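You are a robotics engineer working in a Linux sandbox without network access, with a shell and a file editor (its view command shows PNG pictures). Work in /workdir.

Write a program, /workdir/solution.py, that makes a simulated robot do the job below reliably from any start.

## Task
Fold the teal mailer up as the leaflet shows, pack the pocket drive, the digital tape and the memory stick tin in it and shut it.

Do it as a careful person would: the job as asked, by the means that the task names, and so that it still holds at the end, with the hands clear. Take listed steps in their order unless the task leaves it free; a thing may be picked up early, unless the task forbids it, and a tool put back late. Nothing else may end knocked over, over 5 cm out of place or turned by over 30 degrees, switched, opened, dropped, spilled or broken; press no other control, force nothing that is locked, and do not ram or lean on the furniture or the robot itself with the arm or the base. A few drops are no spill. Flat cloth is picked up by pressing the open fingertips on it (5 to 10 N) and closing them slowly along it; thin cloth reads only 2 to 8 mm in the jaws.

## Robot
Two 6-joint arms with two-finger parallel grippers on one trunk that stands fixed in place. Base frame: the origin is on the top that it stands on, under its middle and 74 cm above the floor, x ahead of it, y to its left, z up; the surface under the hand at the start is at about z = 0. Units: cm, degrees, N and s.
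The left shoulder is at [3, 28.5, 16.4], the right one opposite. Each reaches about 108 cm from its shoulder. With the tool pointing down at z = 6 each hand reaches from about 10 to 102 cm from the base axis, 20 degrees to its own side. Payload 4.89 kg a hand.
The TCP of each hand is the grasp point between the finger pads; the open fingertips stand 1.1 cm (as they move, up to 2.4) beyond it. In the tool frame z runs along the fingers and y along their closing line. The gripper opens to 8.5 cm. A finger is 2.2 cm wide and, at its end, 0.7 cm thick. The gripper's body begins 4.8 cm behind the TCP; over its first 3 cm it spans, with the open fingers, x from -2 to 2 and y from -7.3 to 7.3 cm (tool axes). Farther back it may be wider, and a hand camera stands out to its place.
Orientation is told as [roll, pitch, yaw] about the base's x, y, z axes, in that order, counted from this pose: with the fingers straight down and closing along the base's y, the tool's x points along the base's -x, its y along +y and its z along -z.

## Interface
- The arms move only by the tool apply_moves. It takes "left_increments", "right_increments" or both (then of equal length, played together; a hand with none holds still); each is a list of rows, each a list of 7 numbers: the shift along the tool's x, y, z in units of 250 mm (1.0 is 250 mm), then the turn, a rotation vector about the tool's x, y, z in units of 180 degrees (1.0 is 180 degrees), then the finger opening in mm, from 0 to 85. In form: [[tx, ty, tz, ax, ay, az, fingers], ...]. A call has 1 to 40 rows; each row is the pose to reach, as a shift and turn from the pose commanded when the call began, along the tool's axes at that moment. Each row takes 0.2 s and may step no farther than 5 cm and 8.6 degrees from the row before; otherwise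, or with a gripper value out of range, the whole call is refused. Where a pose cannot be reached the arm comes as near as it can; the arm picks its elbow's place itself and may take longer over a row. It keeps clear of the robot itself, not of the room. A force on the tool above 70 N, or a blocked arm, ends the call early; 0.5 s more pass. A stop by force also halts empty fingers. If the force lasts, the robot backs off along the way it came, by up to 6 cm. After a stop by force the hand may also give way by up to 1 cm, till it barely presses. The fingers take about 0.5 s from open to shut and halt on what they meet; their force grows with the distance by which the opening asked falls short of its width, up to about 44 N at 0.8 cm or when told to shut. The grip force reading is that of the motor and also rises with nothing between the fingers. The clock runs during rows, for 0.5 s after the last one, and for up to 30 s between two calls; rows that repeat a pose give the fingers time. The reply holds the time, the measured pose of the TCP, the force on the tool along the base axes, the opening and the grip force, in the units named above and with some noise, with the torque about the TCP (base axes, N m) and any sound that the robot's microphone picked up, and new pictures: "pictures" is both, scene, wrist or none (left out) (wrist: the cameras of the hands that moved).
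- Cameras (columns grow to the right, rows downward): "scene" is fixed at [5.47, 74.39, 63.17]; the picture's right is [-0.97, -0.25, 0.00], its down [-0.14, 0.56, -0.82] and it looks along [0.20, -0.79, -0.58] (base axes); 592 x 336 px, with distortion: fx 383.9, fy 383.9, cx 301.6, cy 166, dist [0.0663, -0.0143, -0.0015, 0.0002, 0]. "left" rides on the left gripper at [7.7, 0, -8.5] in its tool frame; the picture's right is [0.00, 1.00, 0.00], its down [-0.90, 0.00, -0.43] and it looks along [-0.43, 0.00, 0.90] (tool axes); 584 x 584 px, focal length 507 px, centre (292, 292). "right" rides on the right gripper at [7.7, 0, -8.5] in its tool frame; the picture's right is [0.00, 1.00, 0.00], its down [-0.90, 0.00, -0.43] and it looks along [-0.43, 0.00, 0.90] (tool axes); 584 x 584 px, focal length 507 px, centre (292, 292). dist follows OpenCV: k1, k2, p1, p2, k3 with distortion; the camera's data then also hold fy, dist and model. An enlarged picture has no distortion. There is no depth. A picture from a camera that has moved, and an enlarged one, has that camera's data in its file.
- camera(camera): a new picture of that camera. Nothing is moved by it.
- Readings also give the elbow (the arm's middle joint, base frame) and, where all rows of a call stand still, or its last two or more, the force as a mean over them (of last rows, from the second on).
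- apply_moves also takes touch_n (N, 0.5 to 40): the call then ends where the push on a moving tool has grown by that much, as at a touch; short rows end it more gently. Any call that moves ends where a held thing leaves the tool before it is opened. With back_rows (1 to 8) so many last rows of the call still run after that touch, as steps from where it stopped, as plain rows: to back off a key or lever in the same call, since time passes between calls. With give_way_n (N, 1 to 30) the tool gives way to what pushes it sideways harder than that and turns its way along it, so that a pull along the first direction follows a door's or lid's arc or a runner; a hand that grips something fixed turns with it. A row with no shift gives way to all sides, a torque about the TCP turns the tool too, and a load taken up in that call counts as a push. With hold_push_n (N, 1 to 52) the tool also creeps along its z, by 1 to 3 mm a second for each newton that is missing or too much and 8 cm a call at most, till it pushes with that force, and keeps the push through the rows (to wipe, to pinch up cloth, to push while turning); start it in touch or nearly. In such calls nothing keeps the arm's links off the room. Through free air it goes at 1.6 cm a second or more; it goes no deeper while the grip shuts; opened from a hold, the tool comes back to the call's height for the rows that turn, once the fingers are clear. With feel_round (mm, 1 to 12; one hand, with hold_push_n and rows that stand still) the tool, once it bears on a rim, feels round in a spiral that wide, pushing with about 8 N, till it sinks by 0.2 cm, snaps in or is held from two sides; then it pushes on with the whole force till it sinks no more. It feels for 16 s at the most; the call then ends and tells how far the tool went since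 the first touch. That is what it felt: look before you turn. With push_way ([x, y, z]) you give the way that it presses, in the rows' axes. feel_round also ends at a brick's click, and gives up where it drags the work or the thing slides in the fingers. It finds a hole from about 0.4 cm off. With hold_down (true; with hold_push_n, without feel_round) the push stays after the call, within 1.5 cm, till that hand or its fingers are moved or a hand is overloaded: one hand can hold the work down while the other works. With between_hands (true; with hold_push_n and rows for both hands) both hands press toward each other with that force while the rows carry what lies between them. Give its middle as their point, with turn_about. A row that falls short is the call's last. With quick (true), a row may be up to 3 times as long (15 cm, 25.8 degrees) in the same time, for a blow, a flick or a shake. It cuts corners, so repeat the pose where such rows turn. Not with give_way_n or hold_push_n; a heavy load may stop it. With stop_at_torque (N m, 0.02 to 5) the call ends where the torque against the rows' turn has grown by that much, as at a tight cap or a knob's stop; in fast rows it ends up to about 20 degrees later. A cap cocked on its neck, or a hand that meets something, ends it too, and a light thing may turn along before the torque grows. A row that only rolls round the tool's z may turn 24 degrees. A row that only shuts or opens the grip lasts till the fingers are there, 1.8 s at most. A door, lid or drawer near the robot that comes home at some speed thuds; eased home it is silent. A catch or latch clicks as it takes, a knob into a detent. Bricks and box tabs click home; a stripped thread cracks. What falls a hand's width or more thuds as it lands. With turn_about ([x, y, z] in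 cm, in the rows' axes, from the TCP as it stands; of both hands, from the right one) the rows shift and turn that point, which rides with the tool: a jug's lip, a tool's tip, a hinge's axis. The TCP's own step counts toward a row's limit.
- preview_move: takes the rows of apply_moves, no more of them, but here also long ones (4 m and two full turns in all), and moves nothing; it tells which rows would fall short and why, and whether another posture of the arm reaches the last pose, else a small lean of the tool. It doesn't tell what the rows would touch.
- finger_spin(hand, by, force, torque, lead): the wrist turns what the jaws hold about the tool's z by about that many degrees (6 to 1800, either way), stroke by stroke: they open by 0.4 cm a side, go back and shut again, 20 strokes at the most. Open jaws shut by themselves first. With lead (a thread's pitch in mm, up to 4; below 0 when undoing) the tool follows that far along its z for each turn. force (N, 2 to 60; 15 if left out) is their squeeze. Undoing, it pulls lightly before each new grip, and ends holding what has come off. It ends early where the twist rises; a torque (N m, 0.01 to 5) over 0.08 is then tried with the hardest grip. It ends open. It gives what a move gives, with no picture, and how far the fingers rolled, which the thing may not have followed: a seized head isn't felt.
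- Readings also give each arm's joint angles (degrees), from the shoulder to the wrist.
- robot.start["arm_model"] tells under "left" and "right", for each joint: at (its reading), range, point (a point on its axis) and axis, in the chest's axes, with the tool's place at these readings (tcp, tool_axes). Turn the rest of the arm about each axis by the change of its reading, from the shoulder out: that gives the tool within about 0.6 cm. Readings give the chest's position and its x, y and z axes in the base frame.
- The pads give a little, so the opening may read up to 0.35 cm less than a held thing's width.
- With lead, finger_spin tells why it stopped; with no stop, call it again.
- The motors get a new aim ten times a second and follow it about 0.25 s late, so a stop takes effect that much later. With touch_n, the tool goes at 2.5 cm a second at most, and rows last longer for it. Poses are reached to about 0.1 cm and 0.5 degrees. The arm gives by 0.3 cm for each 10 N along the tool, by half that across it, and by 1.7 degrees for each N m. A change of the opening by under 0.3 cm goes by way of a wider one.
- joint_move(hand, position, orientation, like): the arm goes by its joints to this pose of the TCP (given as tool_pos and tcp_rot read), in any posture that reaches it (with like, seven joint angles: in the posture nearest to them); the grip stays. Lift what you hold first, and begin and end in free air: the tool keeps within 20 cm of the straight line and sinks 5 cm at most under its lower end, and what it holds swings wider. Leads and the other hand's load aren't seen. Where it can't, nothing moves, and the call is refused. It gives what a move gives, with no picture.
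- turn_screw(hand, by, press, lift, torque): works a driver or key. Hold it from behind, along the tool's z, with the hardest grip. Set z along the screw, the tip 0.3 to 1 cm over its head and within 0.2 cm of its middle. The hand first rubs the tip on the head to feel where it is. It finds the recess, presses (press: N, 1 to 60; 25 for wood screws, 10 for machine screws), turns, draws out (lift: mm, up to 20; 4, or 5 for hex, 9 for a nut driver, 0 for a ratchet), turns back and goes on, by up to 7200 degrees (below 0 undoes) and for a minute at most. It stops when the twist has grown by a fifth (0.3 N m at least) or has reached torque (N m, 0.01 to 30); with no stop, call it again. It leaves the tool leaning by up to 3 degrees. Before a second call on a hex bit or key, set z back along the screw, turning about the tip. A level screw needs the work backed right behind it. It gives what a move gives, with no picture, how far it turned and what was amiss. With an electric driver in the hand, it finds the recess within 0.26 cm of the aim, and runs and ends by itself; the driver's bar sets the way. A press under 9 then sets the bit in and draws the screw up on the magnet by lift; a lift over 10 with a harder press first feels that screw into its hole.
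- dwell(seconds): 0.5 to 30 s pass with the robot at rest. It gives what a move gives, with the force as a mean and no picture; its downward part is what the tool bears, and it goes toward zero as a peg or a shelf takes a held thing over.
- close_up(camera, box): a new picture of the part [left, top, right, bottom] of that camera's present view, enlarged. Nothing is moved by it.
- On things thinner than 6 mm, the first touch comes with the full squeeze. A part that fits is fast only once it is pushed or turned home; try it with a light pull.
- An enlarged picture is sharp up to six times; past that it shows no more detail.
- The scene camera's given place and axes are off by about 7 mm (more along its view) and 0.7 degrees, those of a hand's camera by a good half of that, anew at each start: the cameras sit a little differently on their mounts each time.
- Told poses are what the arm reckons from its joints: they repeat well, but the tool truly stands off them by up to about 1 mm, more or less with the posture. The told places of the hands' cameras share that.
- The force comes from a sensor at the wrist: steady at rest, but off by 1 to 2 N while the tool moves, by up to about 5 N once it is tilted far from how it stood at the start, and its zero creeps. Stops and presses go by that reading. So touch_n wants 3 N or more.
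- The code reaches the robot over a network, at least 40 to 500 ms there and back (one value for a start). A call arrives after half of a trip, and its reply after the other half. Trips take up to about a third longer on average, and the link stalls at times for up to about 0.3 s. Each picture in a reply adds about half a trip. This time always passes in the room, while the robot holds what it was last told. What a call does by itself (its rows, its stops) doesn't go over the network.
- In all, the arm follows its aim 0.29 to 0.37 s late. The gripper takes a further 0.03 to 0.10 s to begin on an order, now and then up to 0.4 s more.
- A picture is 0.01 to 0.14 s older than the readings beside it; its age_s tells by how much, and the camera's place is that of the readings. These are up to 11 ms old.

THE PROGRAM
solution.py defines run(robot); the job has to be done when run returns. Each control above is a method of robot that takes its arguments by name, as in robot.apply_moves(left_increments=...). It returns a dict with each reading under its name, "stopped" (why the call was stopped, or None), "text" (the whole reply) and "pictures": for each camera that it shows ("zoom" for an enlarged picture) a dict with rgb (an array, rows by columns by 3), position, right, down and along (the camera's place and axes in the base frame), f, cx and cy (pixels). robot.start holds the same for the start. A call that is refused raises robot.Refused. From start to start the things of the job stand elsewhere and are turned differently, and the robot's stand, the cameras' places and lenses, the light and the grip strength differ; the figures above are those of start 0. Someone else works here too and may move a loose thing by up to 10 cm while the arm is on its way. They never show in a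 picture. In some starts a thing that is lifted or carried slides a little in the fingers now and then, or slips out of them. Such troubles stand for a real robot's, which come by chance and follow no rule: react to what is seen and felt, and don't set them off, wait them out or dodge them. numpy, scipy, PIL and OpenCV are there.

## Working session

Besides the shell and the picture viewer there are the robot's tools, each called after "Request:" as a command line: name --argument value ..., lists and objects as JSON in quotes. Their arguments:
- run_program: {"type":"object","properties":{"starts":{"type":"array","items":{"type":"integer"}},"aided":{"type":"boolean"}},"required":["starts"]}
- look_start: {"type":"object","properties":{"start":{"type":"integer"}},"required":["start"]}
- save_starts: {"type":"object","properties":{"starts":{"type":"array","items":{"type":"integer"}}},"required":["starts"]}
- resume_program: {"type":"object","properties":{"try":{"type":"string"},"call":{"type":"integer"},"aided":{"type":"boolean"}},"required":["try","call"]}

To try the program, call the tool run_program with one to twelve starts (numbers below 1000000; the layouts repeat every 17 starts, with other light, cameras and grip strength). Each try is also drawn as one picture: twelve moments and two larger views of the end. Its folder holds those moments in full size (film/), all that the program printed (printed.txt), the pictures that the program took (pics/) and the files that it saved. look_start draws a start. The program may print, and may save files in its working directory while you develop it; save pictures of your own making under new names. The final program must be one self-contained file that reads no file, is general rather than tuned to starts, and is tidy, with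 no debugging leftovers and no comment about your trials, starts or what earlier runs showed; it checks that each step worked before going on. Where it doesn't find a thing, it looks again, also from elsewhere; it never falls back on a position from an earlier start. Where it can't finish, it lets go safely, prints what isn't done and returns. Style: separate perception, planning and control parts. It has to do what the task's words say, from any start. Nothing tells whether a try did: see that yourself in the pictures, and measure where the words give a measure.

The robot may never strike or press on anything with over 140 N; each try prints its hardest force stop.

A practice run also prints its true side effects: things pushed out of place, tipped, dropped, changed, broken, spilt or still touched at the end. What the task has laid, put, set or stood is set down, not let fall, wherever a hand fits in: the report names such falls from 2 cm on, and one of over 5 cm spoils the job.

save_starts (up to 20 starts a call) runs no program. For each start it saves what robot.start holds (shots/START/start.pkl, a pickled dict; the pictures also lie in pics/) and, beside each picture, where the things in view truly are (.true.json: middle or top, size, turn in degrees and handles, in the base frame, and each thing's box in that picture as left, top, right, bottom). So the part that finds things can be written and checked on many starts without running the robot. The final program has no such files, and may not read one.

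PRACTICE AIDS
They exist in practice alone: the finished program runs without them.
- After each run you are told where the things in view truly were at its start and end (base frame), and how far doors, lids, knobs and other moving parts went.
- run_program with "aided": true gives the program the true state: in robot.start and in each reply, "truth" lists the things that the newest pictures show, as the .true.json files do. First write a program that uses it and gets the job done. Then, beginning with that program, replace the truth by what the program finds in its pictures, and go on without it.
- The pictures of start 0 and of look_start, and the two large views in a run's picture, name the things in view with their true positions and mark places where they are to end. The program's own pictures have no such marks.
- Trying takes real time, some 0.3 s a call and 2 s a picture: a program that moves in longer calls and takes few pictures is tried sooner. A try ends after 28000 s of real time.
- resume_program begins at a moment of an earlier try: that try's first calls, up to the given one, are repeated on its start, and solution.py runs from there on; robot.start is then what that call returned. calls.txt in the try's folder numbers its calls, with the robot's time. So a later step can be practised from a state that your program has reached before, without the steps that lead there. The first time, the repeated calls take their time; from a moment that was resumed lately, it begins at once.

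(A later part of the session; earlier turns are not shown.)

```bash
cd /workdir && ls src dev && cat dev/build.sh && wc -l src/*.py
```

```text
dev:
brief.sh
build.sh
chk.py
chk2.py
data.py
ed.py
exp.py
exp_close.py
exp_close2.py
exp_full.py
exp_job.py
exp_lid.py
exp_pack.py
exp_reach.py
exp_roll.py
exp_side.py
exp_spike.py
exp_tmp.py
geo.py
hooks.py
items_test.py
last.sh
lg.sh
lib0.py
lib1.py
lidchk.py
lidt.py
looks.py
mont.py
mosaic.py
ortho.py
paths.py
pk.py
plan_test.py
plan_view.py
rollstat.py
sc.py
show.sh
src_038
src_040
src_041
src_042
src_045
src_046
src_v1
st.sh
sv.py
tr.py
views.py
why.py
zv.py

src:
10_model.py
20_perception.py
30_planning.py
40_control.py
50_steps.py
60_job.py
#!/bin/bash
# build.sh [exp file]: dev build with hooks; no argument = final build
cd /workdir
if [ -z "$1" ]; then cat src/*.py > solution.py; else cat src/*.py dev/hooks.py $1 > solution.py; fi
python -m py_compile solution.py
  262 src/10_model.py
  382 src/20_perception.py
  284 src/30_planning.py
  141 src/40_control.py
  468 src/50_steps.py
  248 src/60_job.py
 1785 total
```

```bash
cd /workdir && cat src/10_model.py src/20_perception.py
```

```text
"""Fold the teal mailer, pack the drive, the tape and the tin in it, and shut it.

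Parts: model (card and hand geometry), perception, planning, control, and the job's steps.
Lengths are in cm and angles in degrees. The mailer's own axes are u (along its walls,
to the right), v (from the front wall toward the lid) and z, from the middle of its floor.
"""
import collections
import contextlib
import itertools

import cv2
import numpy as np
from scipy import ndimage, optimize, sparse
from scipy.sparse import csgraph
from scipy.spatial.transform import Rotation

# ======================================================================================
# Model
# ======================================================================================

UP = np.array([0.0, 0.0, 1.0])
HANDS = ('left', 'right')
OTHER = {'left': 'right', 'right': 'left'}
SIGN = {'left': -1, 'right': 1}

# The robot.
SHOULDER = {'left': np.array([6.0, 42.0, 16.4]), 'right': np.array([6.0, -42.0, 16.4])}
UPPER_ARM, FOREARM, WRIST_OFFSET, HAND_LENGTH = 42.5, 39.2, 13.4, 26.6
POST = np.array([(0, 0, 2, 4.4), (0, 0, 6, 4.4), (4.6, 0, 11.5, 3.3), (0, 0, 11.5, 3.5), (-5, 0, 11.5, 3.5),
                 (-1, 0, 16, 2.5), (-2, 0, 20, 2.5), (-4, 0, 25, 3), (-6, 0, 30, 3)], float)
ARM_FEET = np.array([(*SHOULDER[hand][:2], z, 7.6) for hand in HANDS for z in (0, 8, 16)])
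TRUNK = np.vstack([POST, ARM_FEET])   # balls: x, y, z, radius
SHOULDER_SWEEPS = np.array([(*SHOULDER[hand], 21.6) for hand in HANDS])
MIDDLE_YAW = {'left': -40, 'right': 40}
TIP = 2.4                    # shut fingertips beyond the TCP
FINGER_HALF_WIDTH = 1.1
PAD = 0.65                   # thickness of a finger's end

# The blank.
CARD = 0.3
FLOOR_U, FLOOR_V = 9.82, 6.15
WALL, WALL_TOP, INNER_WALL, LID, TUCK = 7.1, 0.71, 6.82, 11.97, 6.48
EAR_U, WING_U = 9.5, 8.67

# What goes in, from the bottom of the stack up: length, width, thickness.
ITEMS = {'pocket drive': (10.5, 5.5, 1.6), 'digital tape': (8.0, 5.8, 1.6), 'memory stick tin': (9.5, 4.5, 1.7)}
LABEL_SHARE = (0.705, 0.555)
TRAY_FLOOR = 0.5


class Failure(Exception):
    """A step could not be done."""


class OutOfReach(Failure):
    """An arm could not take up a pose."""


class Jolt(Failure):
    """The hand that holds the card down felt a blow through it."""


def stack_level(name):
    """The height of an item's underside in the box."""
    return CARD + sum(size[2] for size in list(ITEMS.values())[:list(ITEMS).index(name)])


def turn(axis, degrees):
    return Rotation.from_rotvec(np.asarray(axis, float) * np.radians(degrees)).as_matrix()


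def heading(degrees):
    return np.array([np.cos(np.radians(degrees)), np.sin(np.radians(degrees))])


def bearing(vector):
    return np.degrees(np.arctan2(vector[1], vector[0]))


def wrap(degrees, about=0.0):
    return (degrees - about + 180.0) % 360.0 - 180.0 + about


def rectangle(u0, u1, v0, v1):
    return [(u0, v0), (u1, v0), (u1, v1), (u0, v1)]


def make_panels():
    """Each panel's parent, outward direction, crease distance and convex outline when flat."""
    top, lid_end = FLOOR_V + WALL, FLOOR_V + WALL + LID
    tuck = [(8.25, lid_end), (8.25, 29.7), (7.7, 31.1), (6.3, lid_end + TUCK)]
    panels = {
        'floor': (None, (0, 0), 0, rectangle(-FLOOR_U, FLOOR_U, -FLOOR_V, FLOOR_V)),
        'front': ('floor', (0, -1), FLOOR_V, rectangle(-EAR_U, EAR_U, -top, -FLOOR_V)),
        'back': ('floor', (0, 1), FLOOR_V, rectangle(-EAR_U, EAR_U, FLOOR_V, top)),
        'lid': ('back', (0, 1), top, rectangle(-WING_U, WING_U, top, lid_end)),
        'tuck': ('lid', (0, 1), lid_end, tuck + [(-u, v) for u, v in tuck[::-1]]),
    }
    ear = np.array([(EAR_U, 6.45), (15.05, 6.45), (15.05, 11.5), (12.3, 13.0), (EAR_U, 13.0)])
    wing = np.array([(WING_U, 13.5), (11.5, 14.8), (13.3, 16.5), (14.85, 18.7), (14.85, 22.4), (WING_U, 24.6)])
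    a, b, c, d = np.cumsum([FLOOR_U, WALL, WALL_TOP, INNER_WALL])
    for side, s in SIGN.items():
        out = (s, 0)
        panels[side + ' front ear'] = ('front', out, EAR_U, ear * (s, -1))
        panels[side + ' back ear'] = ('back', out, EAR_U, ear * (s, 1))
        panels[side + ' wing'] = ('lid', out, WING_U, wing * (s, 1))
        panels[side + ' outer'] = ('floor', out, a, rectangle(s * a, s * b, -6.2, 6.2))
        panels[side + ' top'] = (side + ' outer', out, b, rectangle(s * b, s * c, -5.85, 5.85))
        panels[side + ' inner'] = (side + ' top', out, c, [(s * c, -5.85), (s * d, -5.6), (s * d, 5.6), (s * c, 5.85)])
    return {name: (parent, np.array([*out, 0.0]), crease, np.array([(u, v, CARD / 2) for u, v in outline]))
            for name, (parent, out, crease, outline) in panels.items()}


PANELS = make_panels()


def panel_placements(folds):
    """Rotation and shift of each panel in the mailer's axes, for the given crease angles."""
    placed = {'floor': (np.eye(3), np.zeros(3))}
    for name, (parent, out, crease, _) in PANELS.items():
        if parent:
            rot, shift = placed[parent]
            fold = turn((out[1], -out[0], 0), folds.get(name, 0.0))
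            pivot = out * crease + UP * CARD / 2
            placed[name] = (rot @ fold, shift + rot @ (pivot - fold @ pivot))
    return placed


def attitude(yaw, lean):
    """The axes of a thing that is turned by `yaw`, and whose top then leans by a level vector of degrees."""
    return turn((-lean[1], lean[0], 0), 1.0) @ turn(UP, yaw)


class Frame:
    """The place of a thing's underside, its turn and its lean."""

    def __init__(self, x, y, yaw, z=0.0, lean=(0, 0)):
        self.origin = np.array([x, y, z], float)
        self.xy, self.yaw, self.z, self.lean = self.origin[:2], float(yaw), float(z), np.array(lean, float)
        self.rot = attitude(yaw, lean)

    def to_base(self, points):
        return np.asarray(points, float) @ self.rot.T + self.origin

    def from_base(self, points):
        return (np.asarray(points, float) - self.origin) @ self.rot

    def shifted(self, u=0.0, v=0.0, z=0.0, turned=0.0):
        x, y, z = self.to_base((u, v, z))
        return Frame(x, y, self.yaw + turned, z, self.lean)

    def same_way_round(self, other):
        return self.shifted(turned=180 * round((other.yaw - self.yaw) / 180))

    def direction(self, uv):
        return self.rot[:2, :2] @ np.asarray(uv, float)


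BASE = Frame(0, 0, 0)


def finger_length(opening):
    """How far the fingertips stand beyond the TCP at an opening in mm."""
    return TIP - 5.715 * (0.9954 - np.sqrt(1 - (opening / 114.3 - 0.096) ** 2))


class Pose:
    """A hand's waypoint: where its shut fingertips are, its yaw, the lean of its wrist away
    from over them (a level vector, in degrees), its opening (mm) and the speed to get there."""

    def __init__(self, tip, yaw, lean=(0, 0), grip=0.0, speed=22.0):
        self.tip = np.array(tip, float)
        self.yaw = float(yaw)
        self.lean = np.array(lean, float)
        self.grip = float(grip)
        self.speed = speed

    @classmethod
    def from_reading(cls, position, rpy, yaw_near):
        rot = Rotation.from_euler('xyz', rpy, degrees=True).as_matrix()
        axis = rot[:, 2]
        lean = axis[:2] / max(np.hypot(*axis[:2]), 1e-9) * np.degrees(np.arccos(min(1.0, axis[2])))
        yaw = bearing((turn((lean[1], -lean[0], 0), 1.0) @ rot)[:, 0])
        return cls(np.array(position) - TIP * axis, wrap(yaw, yaw_near), lean)

    @property
    def rot(self):
        return attitude(self.yaw, self.lean) * [-1.0, 1.0, -1.0]

    @property
    def tcp(self):
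        return self.tip - TIP * self.rot[:, 2]

    def but(self, shift=(0, 0, 0), z=None, **changes):
        values = {'tip': self.tip + shift, 'yaw': self.yaw, 'lean': self.lean, 'grip': self.grip, **changes}
        pose = Pose(**values)
        if z is not None:
            pose.tip[2] = z
        return pose

    def toward(self, goal, part):
        return Pose(self.tip + part * (goal.tip - self.tip), self.yaw + part * (goal.yaw - self.yaw),
                    self.lean + part * (goal.lean - self.lean), goal.grip)


def hand_pose(hand, frame, point, camera, lean=(0, 0), grip=0.0, speed=22.0, contact=(0, 0, 0)):
    """The pose that brings the tool's point `contact` (tool axes, from the shut fingertips) to
    `point`, with the hand's camera on the side `camera`. All directions are in `frame`."""
    yaw = wrap(bearing(-frame.direction(camera)), MIDDLE_YAW[hand])
    pose = Pose(frame.to_base(point), yaw, frame.lean + frame.direction(lean), grip, speed)
    pose.tip = pose.tip - pose.rot @ contact
    return pose


def lookout(hand, xy):
    """Where a hand's fingertips stand while its camera watches a mailer at xy (one place or many)."""
    x, y = np.maximum(xy[..., 0], 26), np.clip(xy[..., 1], -8, 8)
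    return np.stack(np.broadcast_arrays(x, y - 20 * SIGN[hand], 42.0), -1)


def watching(hand, xy):
    return Pose(lookout(hand, xy), 90 * SIGN[hand], grip=85)


def on_panel(name, u, v, folds, outside=CARD / 2):
    """Where the blank's point (u, v) on that panel's outer face is, once it is folded so."""
    rot, shift = panel_placements(folds)[name]
    return rot @ [u, v, CARD / 2 - outside] + shift


WRIST_BALL = 13


def arm_balls(hand, tips, rots, grips):
    """Balls round a hand and its arm for a row of poses, and the angles of its first and last joints."""
    s, count = SIGN[hand], len(tips)
    half, short = np.asarray(grips) / 20, TIP - finger_length(np.asarray(grips))
    fingers = [(0, side * (half + y), short + h, r) for side in (-1, 1)
               for y, h, r in ((0.3, 1.0, 1.3), (0.6, 3.0, 1.5), (1.7, 5.0, 1.9))]
    body = [(0, -4.5 - half / 5, 9.5, 2), (0, 4.5 + half / 5, 9.5, 2), (0, 0, 9.5, 3), (8, 0, 12.4, 2.6),
            (-3.8, 0, 12.5, 2), (0, 0, 14, 4), (0, 0, 20, 4), (0, 0, HAND_LENGTH, 4.5)]
    local = np.array([np.broadcast_arrays(*ball, half)[:4] for ball in fingers + body]).transpose(2, 0, 1)
    centres = tips[:, None] + np.einsum('nij,nkj->nki', rots, local[..., :3] * (1, 1, -1))
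    wrist = centres[:, -1] - SHOULDER[hand]
    spread = np.maximum(np.hypot(wrist[:, 0], wrist[:, 1]), WRIST_OFFSET)
    swing = np.arctan2(wrist[:, 1], wrist[:, 0]) - s * np.arcsin(WRIST_OFFSET / spread)
    across = np.stack([-np.sin(swing), np.cos(swing), np.zeros(count)], 1)
    ahead = np.cross(rots[:, :, 2], across)
    ahead /= np.linalg.norm(ahead, axis=1, keepdims=True)
    knuckle = wrist - 10 * ahead
    cuff = knuckle - s * WRIST_OFFSET * across
    span = np.linalg.norm(cuff, axis=1, keepdims=True)
    along = (span ** 2 + UPPER_ARM ** 2 - FOREARM ** 2) / (2 * span)
    elbow = (along * cuff + np.sqrt(np.maximum(UPPER_ARM ** 2 - along ** 2, 0)) * np.cross(cuff, across)) / span
    arm = np.stack([knuckle, (knuckle + cuff) / 2] + [cuff + part * (elbow - cuff) for part in (0, 0.2, 0.4, 0.6, 0.8, 1)]
                   + [s * 15 * across + part * elbow for part in (1, 0.75, 0.5, 0.25, 0)] + [s * 8 * across], 1)
    radii = np.broadcast_to(np.repeat([5.0, 6.5], [8, 6])[:, None], (count, 14, 1))
    balls = np.concatenate([np.concatenate([centres, local[..., 3:]], 2), np.concatenate([arm + SHOULDER[hand], radii], 2)], 1)
    roll = np.arctan2(np.sum(rots[:, :, 1] * ahead, 1), -np.sum(rots[:, :, 0] * ahead, 1))
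    return balls, np.degrees(swing), np.degrees(roll)


# ======================================================================================
# Perception
# ======================================================================================

LIKELY_ITEM = 0.37           # the least score of a match that counts as an item


class View:
    """A picture of a hand's camera. `mount` is how far that camera sits off its told place
    (turn and shift in its own axes); `blockers` are balls round the robot's own parts."""

    def __init__(self, picture, hand, mount, blockers):
        self.hand, self.mount = hand, mount
        self.told_axes = np.array([picture['right'], picture['down'], picture['along']], float).T
        self.told_place = np.array(picture['position'], float)
        self.focal, self.centre = picture['f'], np.array([picture['cx'], picture['cy']]) - 0.5
        self.rgb = cv2.GaussianBlur(np.asarray(picture['rgb'], np.float32), (0, 0), 0.8)
        red, green, blue = cv2.split(self.rgb + 4)
        self.teal = (green > 1.3 * red) & (green > 0.92 * blue)
        self.patches = ndimage.label(self.teal)[0]
        self.greenness = green - red
        hidden = np.zeros(red.shape, np.uint8)
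        depths = (blockers[:, :3] - self.place) @ self.axes[:, 2]
        for ball, depth in zip(blockers, depths):
            if depth > 1.5 * ball[3]:
                fill(hidden, self.project(ball[:3] + 1.15 * ball[3] * BALL_SKIN))
        self.seen = (hidden == 0) | self.teal

    @property
    def axes(self):
        return self.told_axes @ turn(self.mount[:3], 1.0)

    @property
    def place(self):
        return self.told_place + self.told_axes @ self.mount[3:]

    def project(self, points):
        local = (points - self.place) @ self.axes
        return self.centre + self.focal * local[..., :2] / np.maximum(local[..., 2:], 1.0)


BALL_SKIN = np.array([d / np.linalg.norm(d) for d in itertools.product((-1, 0, 1), repeat=3) if any(d)])


def fill(mask, pixels, value=1):
    corners = np.round(np.clip(pixels, -2e4, 2e4) * 16).astype(np.int32)
    cv2.fillConvexPoly(mask, cv2.convexHull(corners), value, shift=4)


def sample(image, pixels):
    """The image's values at these pixels; 0 outside it."""
    return ndimage.map_coordinates(np.asarray(image, np.float32), [pixels[..., 1], pixels[..., 0]], order=1)


def from_above(view, image, grid):
    """The image as it would lie on the points of `grid`."""
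    return cv2.remap(np.asarray(image, np.float32), view.project(grid).astype(np.float32), None, cv2.INTER_LINEAR)


def rim_samples():
    """Points along each panel's rim when flat: the panel's number, the point, the way out."""
    rows = []
    for number, (_, _, _, outline) in enumerate(PANELS.values()):
        for a, b in zip(outline, np.roll(outline, -1, 0)):
            length = np.linalg.norm(b - a)
            out = np.cross(b - a, UP) / length
            out *= np.sign(out @ (a - outline.mean(0)))
            count = int(length / 0.8)
            rows += [(number, *(a + (b - a) * (k + 1) / (count + 1)), *out) for k in range(count)]
    rows = np.array(rows)
    return rows[:, 0].astype(int), rows[:, 1:4], rows[:, 4:]


RIM_PANEL, RIM_POINT, RIM_OUT = rim_samples()


class Mailer:
    """Where the mailer lies and how its creases stand."""

    def __init__(self, frame, folds, placed=None):
        self.frame, self.folds, self.placed = frame, dict(folds), placed or panel_placements(folds)
        self.rots = frame.rot @ np.array([self.placed[name][0] for name in PANELS])
        self.shifts = frame.to_base([self.placed[name][1] for name in PANELS])

    def moved(self, frame):
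        return Mailer(frame, self.folds, self.placed)

    def place(self, panels, points):
        return np.einsum('nij,nj->ni', self.rots[panels], points) + self.shifts[panels]
< truncated lines 352-379 >
... model's silhouette with the nearest teal edge within `reach` cm.
    Also tells which of the silhouette's points have one."""
    points = RIM_POINT + mailer.facing(view)[RIM_PANEL]
    world = mailer.place(RIM_PANEL, points)
    pixels = view.project(world)
    along = view.project(mailer.place(RIM_PANEL, points + 0.1 * np.cross(RIM_OUT, UP))) - pixels
    outward = view.project(mailer.place(RIM_PANEL, points + 0.1 * RIM_OUT)) - pixels
    normals = along[:, ::-1] * (1, -1) / np.maximum(np.linalg.norm(along, axis=1, keepdims=True), 1e-9)
    normals *= np.where(np.sum(normals * outward, 1, keepdims=True) < 0, -1, 1)
    scale = view.focal / np.linalg.norm(world - view.place, axis=1, keepdims=True)
    open_ground = view.seen & ~mailer.silhouette(view)
    rim = np.all([sample(open_ground, pixels + normals * np.maximum(2.5, way * scale)) > 0.9 for way in (0.2, 0.7)], 0)
    ways = np.linspace(-reach, reach, 41)
    lines = pixels[:, None] + ways[:, None] * (normals * scale)[:, None]
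    inner, outer = lines - 1.5 * normals[:, None], lines + 1.5 * normals[:, None]
    crossing = (sample(view.teal, 2 * inner - lines) > 0.5) & (sample(view.seen & ~view.teal, 2 * outer - lines) > 0.5)
    drop = np.maximum(sample(view.greenness, inner) - sample(view.greenness, outer), 0) * crossing
    best = np.argmax(drop * (1 - 0.5 * np.abs(ways) / reach), 1)
    found = rim & (drop.max(1) > 0)
    targets = lines[np.arange(len(lines)), best]
    return RIM_PANEL[found], points[found], targets[found], (normals / scale)[found], found[rim]


def agreement(mailer, views):
    """The share of the model's silhouettes that runs along teal edges."""
    found = np.concatenate([match_edges(mailer, view, 0.4)[-1] for view in views])
    return found.sum() / max(len(found), 1)


def refine(mailer, views, loose=None, calibrate=False, reaches=(1.6, 0.8, 0.4)):
    """Fits the mailer's place to the edges of its silhouettes, with the creases in `loose`
    ({name: likely error}) and, if asked, the mounts of the cameras."""
    loose = loose or {}
    mounts = list({view.hand: view.mount for view in views}.values()) if calibrate else []
    prior = np.r_[mailer.frame.xy, mailer.frame.yaw, [mailer.folds.get(name, 0.0) for name in loose], np.zeros(6 * len(mounts))]
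    spread = np.r_[5, 5, 10, list(loose.values()), [0.4, 0.4, 0.4, 0.4, 0.4, 0.7] * len(mounts)]
    values = np.concatenate([prior[:3 + len(loose)], *mounts])

    def build(values):
        for mount, error in zip(mounts, values[3 + len(loose):].reshape(-1, 6)):
            mount[:] = error
        return Mailer(Frame(*values[:3]), {**mailer.folds, **dict(zip(loose, values[3:]))})

    def misfit(values, pairs):
        model = build(values)
        gaps = [np.sum((view.project(model.place(panels, points)) - targets) * normals, 1)
                for view, (panels, points, targets, normals, _) in zip(views, pairs)]
        gaps = np.concatenate(gaps) / 0.08
        return np.r_[0.4 * np.sign(gaps) * np.sqrt(np.log1p(gaps ** 2)), (values - prior) / spread]

    for reach in reaches:
        pairs = [match_edges(build(values), view, reach) for view in views]
        values = optimize.least_squares(misfit, values, args=(pairs,), x_scale=spread, max_nfev=12).x
    return build(values)


def search_mailer(views, folds):
    """The mailer's rough place, wherever it lies in the pictures; None if there is no teal."""
    view = max(views, key=lambda view: view.teal.sum())
    if not view.teal.any():
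        return None
    row, column = ndimage.center_of_mass(view.patches == np.argmax(np.bincount(view.patches[view.teal])))
    ray = view.axes @ [*(([column, row] - view.centre) / view.focal), 1.0]
    middle = (view.place - ray * view.place[2] / ray[2])[:2]
    shape = Mailer(BASE, folds)

    def climb(place, stride):
        score = overlap(shape.moved(Frame(*place)), views, 8)
        while True:
            tries = [place + sign * step for step in np.diag([1, 1, 3]) * stride for sign in (-1, 1)]
            scores = [overlap(shape.moved(Frame(*tried)), views, 8) for tried in tries]
            if max(scores) <= score:
                return score, place
            score, place = max(scores), tries[np.argmax(scores)]

    found = [(0, np.array([*(middle - 4 * heading(yaw + 90)), yaw])) for yaw in range(0, 360, 30)]
    for stride, keep in ((4, 5), (2, 2), (0.7, 1)):
        found = sorted((climb(place, stride) for _, place in found), key=lambda result: -result[0])[:keep]
    return shape.moved(Frame(*found[0][1]))


def track_mailer(views, mailer, expected):
    """Fits the mailer near its last place, or failing that anywhere, with its folds somewhere on their way to `expected`."""
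    shapes = [{**mailer.folds, **{name: part * fold + (1 - part) * mailer.folds.get(name, 0) for name, fold in expected.items()}}
              for part in np.linspace(1, 0, 9 if expected else 1)]
    loose = dict.fromkeys(shapes[0], 10)

    def settle(frame):
        likeliest = max(shapes, key=lambda folds: overlap(Mailer(frame, folds), views) - 0.004 * shapes.index(folds))
        fit = refine(Mailer(frame, likeliest), views, loose)
        return agreement(fit, views), fit

    fits = [settle(mailer.frame)]
    for folds in shapes[::8]:
        rough = fits[-1][0] < 0.75 and search_mailer(views, folds)
        if rough:
            fits.append(settle(rough.frame))
    return max(fits, key=lambda fit: fit[0])[1]


def flap_fold(mailer, views, name):
    """A standing flap's fold. Where its rim hardly shows in the silhouettes, the thin brown line of its cut edge tells."""
    number, (_, out, crease, _) = list(PANELS).index(name), PANELS[name]
    matched = [match_edges(mailer, view, 0.4)[:2] for view in views]
    if sum(np.sum((panels == number) & (points @ out > crease + 0.2)) for panels, points in matched) >= 8:
        return mailer.folds[name]
    panels, points, outs = (values[RIM_PANEL == number] for values in (RIM_PANEL, RIM_POINT, RIM_OUT))
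    lines = [cv2.GaussianBlur(cv2.morphologyEx(-view.greenness / view.rgb.mean(), cv2.MORPH_TOPHAT, np.ones((9, 9))), (0, 0), 2)
             for view in views]

    def clearness(fold):
        model = Mailer(mailer.frame, {**mailer.folds, name: fold})
        rim = model.place(panels, points)
        upper = rim[(model.place(panels, points + outs) - rim)[:, 2] > 0.3]
        return np.mean([np.median(sample(image, view.project(upper))) for image, view in zip(lines, views)]) if len(upper) else 0

    return max(range(-40, 141, 3), key=clearness)


def lid_fold(mailer, views):
    """A nearly shut lid's fold: the one at which its print lies in the same place in both views."""
    spots = np.array([(u, FLOOR_V + WALL + v, 0) for u in np.arange(-7.5, 7.5, 0.15) for v in np.arange(1, LID - 1, 0.15)])
    panels = np.full(len(spots), list(PANELS).index('lid'))

    def likeness(fold):
        lid = Mailer(mailer.frame, {'back': 90, 'lid': fold}).place(panels, spots)
        return np.corrcoef([sample(view.rgb[..., 0], view.project(lid)) for view in views])[0, 1]

    return max(range(70, 101), key=likeness) if mailer.folds['lid'] > 70 else mailer.folds['lid']


def measure_fold(mailer, views, name):
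    if name == 'lid':
        return lid_fold(mailer, views)
    return flap_fold(mailer, views, name) if name.endswith(('ear', 'wing')) else mailer.folds[name]


def search_item(view, name, frames, span, cell):
    """The best match for an item's outline and label within `span` of any of these frames: its score and frame."""
    length, width, thickness = ITEMS[name]
    ticks = np.arange(-span - length / 2 - 0.5, span + length / 2 + 0.5, cell)
    grid = np.stack([*np.meshgrid(ticks, ticks), np.full((len(ticks),) * 2, thickness)], -1)
    red, green, blue = cv2.split(view.rgb + 4)
    is_blue, is_red = (blue > 1.4 * red) & ~view.teal, red / green > 1.25 * np.maximum(green / blue, 1) ** 1.5
    colour = {'pocket drive': is_blue * 2.2 - 0.8, 'digital tape': is_red * 2.2 - 0.8}.get(name, -2.0 * (is_blue | is_red))
    layers = np.dstack([np.log(view.rgb + 12), colour, -2.0 * view.teal]).astype(np.float32)
    layers[[0, -1]] = layers[:, [0, -1]] = np.nan
    best = (-np.inf, None)
    for frame in frames:
        above = from_above(view, layers, frame.to_base(grid))
        smooth = cv2.GaussianBlur(above[..., :3], (0, 0), 0.1 / cell)
        slopes = [np.nan_to_num(np.abs(np.gradient(smooth, cell, axis=axis)).sum(2)) for axis in (1, 0)]
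        score = np.where(np.abs(grid[..., :2]).max(2) > span, -9.0, 0.0)
        for layer, share in ((3, (1, 1)), (4, LABEL_SHARE)):
            size = np.array([width * share[1], length * share[0]]) / cell
            score += np.minimum(cv2.blur(np.nan_to_num(above[..., layer]), [round(side) for side in size]), 0)
            for k in (0, 1):
                edge = np.maximum(slopes[k] - slopes[1 - k], 0)
                side = ndimage.uniform_filter1d(edge / (edge + 1.5), round(size[1 - k]), axis=k)
                score += (np.roll(side, round(size[k] / 2), 1 - k) + np.roll(side, -round(size[k] / 2), 1 - k)) / 8
        if score.max() > best[0]:
            best = (score.max(), frame.shifted(*grid.reshape(-1, 3)[score.argmax(), :2]))
    return best


def find_item(views, name, floor, middle, span):
    """The frame of an item (v along its length) that lies at the height `floor` within `span` of `middle`, or None."""
    frames = [Frame(*middle, yaw, floor) for yaw in range(0, 180, 6)]
    _, frame, view = max([(*search_item(view, name, frames, span, 0.25), view) for view in views], key=lambda fit: fit[0])
    score, frame = search_item(view, name, [frame.shifted(turned=turned) for turned in range(-4, 5)], 1, 0.06)
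    return frame if score > LIKELY_ITEM else None


def label_rim(view, name, frame, reach):
    """For each side of an item's label: two of its points, the line on which the picture shows them, and its normal."""
    length, width, thickness = ITEMS[name]
    half = np.array([width * LABEL_SHARE[1], length * LABEL_SHARE[0], 0]) / 2
    tones, parts, ways = np.log(view.rgb[..., 1] + 12), np.linspace(0, 1, 24), np.linspace(-reach, reach, 21)
    shifts = ways[:, None, None] * (1 - parts) + ways[:, None] * parts
    for out in np.array([(1, 0, 0), (-1, 0, 0), (0, 1, 0), (0, -1, 0)]):
        points = half * (out + np.outer(1.6 * parts - 0.8, np.cross(out, UP))) + thickness * UP
        lines = points + shifts.reshape(-1, len(parts), 1) * out
        inner, outer = (view.project(frame.to_base(lines + step * out)) for step in (-0.08, 0.08))
        best = np.argmax(np.quantile(sample(tones, inner) - sample(tones, outer), 0.3, 1)), [0, -1]
        normal = np.subtract(*outer[best])[::-1] * (1, -1)
        yield points[[0, -1]], (inner[best] + outer[best]) / 2, normal / np.linalg.norm(normal)


def fit_label(view, name, frame):
    """Fits an item's place, height and lean to the rim of its label."""
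    prior = values = np.array([*frame.xy, frame.yaw, frame.z, 0, 0])
    spread = np.array([3, 3, 10, 0.7, 5, 5])

    def misfit(values, sides):
        frame = Frame(*values[:4], values[4:])
        gaps = np.concatenate([(view.project(frame.to_base(points)) - pixels) @ normal for points, pixels, normal in sides])
        return np.r_[2 * np.sign(gaps) * np.sqrt(np.log1p(gaps ** 2)), (values - prior) / spread]

    for reach in (0.6, 0.3):
        sides = list(label_rim(view, name, Frame(*values[:4], values[4:]), reach))
        values = optimize.least_squares(misfit, values, args=(sides,), x_scale=spread).x
    return Frame(*values[:4], values[4:])


def measure_item(view, name, guess):
    """The frame of an item that is close to the camera and near to `guess`, or None."""
    fits = []
    for rise in (-0.8, 0, 0.8):
        frames = [Frame(*guess.xy, guess.yaw + turned, guess.z + rise) for turned in range(-9, 10, 3)]
        level = search_item(view, name, frames, 3, 0.15)[1]
        fits += [level, fit_label(view, name, level)]
    score, frame = search_item(view, name, fits, 0.1, 0.06)
    return frame if score > LIKELY_ITEM else None


class Table:
    """A map of the table: where it is bare, where it ends, and how high things on it may be."""
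    CELL = 0.5
    LEVELS = (0, 2.5, 6.5, 11, 18, 27)
    CORNER = np.array([-25.0, -70.0])
    GRID = np.stack(np.meshgrid(np.arange(-25, 90, CELL), np.arange(-70, 70, CELL), [0.0], indexing='ij'), -1)[:, :, 0]

    def __init__(self, views, mailer, items):
        bare = np.any([from_above(view, self._bare(view, mailer), self.GRID) > 0.5 for view in views], 0)
        top = np.zeros(bare.shape, np.uint8)
        fill(top, np.argwhere(bare)[:, ::-1])
        from_feet, from_post = self._distance_from(ARM_FEET), self._distance_from(POST)
        things = ndimage.binary_opening((top > 0) & ~bare & (from_feet > 2) & (from_post > 2), iterations=5)
        things = ndimage.binary_dilation(things, iterations=4, mask=~bare)
        things = things[tuple(ndimage.distance_transform_edt(top == 0, return_indices=True)[1])]
        heights = things * np.maximum(1.7 * self._distance(~things), 6.5)
        for item in items:
            heights[things & np.all(np.abs(item.from_base(self.GRID)[..., :2]) < (8, 11), axis=2)] = 2.5
        self.flat_room = np.minimum(self._distance(things) - 0.5, from_feet)
        self.low_room = np.min([self.flat_room, from_feet - 1, self._distance_from(POST[:1])], 0)
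        self.support = self._distance(top == 0)
        self.room_below = np.dstack([self._distance(heights > level) for level in self.LEVELS[:-1]])

    @staticmethod
    def _bare(view, mailer):
        """The smooth, evenly coloured ground round the mailer, and the mailer itself."""
        card = mailer.silhouette(view)
        ring = ndimage.binary_dilation(card, iterations=20) & ~ndimage.binary_dilation(card, iterations=8) & view.seen
        if not ring.any():
            return card
        tones = np.log(cv2.GaussianBlur(view.rgb, (0, 0), 1.3) + 12)
        tint = np.diff(tones, axis=2)
        plain = view.seen & (np.hypot(*np.gradient(tones.mean(2))) < 0.02)
        plain &= np.abs(tint - np.median(tint[ring], 0)).sum(2) < 0.13
        patches, _ = ndimage.label(ndimage.binary_erosion(plain, iterations=3, border_value=1))
        borders = np.bincount(patches[ring], minlength=patches.max() + 1)
        return ndimage.binary_dilation(card | (patches > 0) & (borders[patches] > 0.06 * ring.sum()), iterations=6)

    def _distance(self, mask):
        if not mask.any():
            return np.full(mask.shape, 99.0)
        return self.CELL * (ndimage.distance_transform_edt(~mask) - ndimage.distance_transform_edt(mask))

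    def _distance_from(self, balls):
        return np.min(np.linalg.norm(self.GRID[:, :, None, :2] - balls[:, :2], axis=3) - balls[:, 3], 2)

    def read(self, layer, points):
        cells = np.clip(np.round((points[..., :2] - self.CORNER) / self.CELL).astype(int), 0, np.array(layer.shape[:2]) - 1)
        return layer[cells[..., 0], cells[..., 1]]
```

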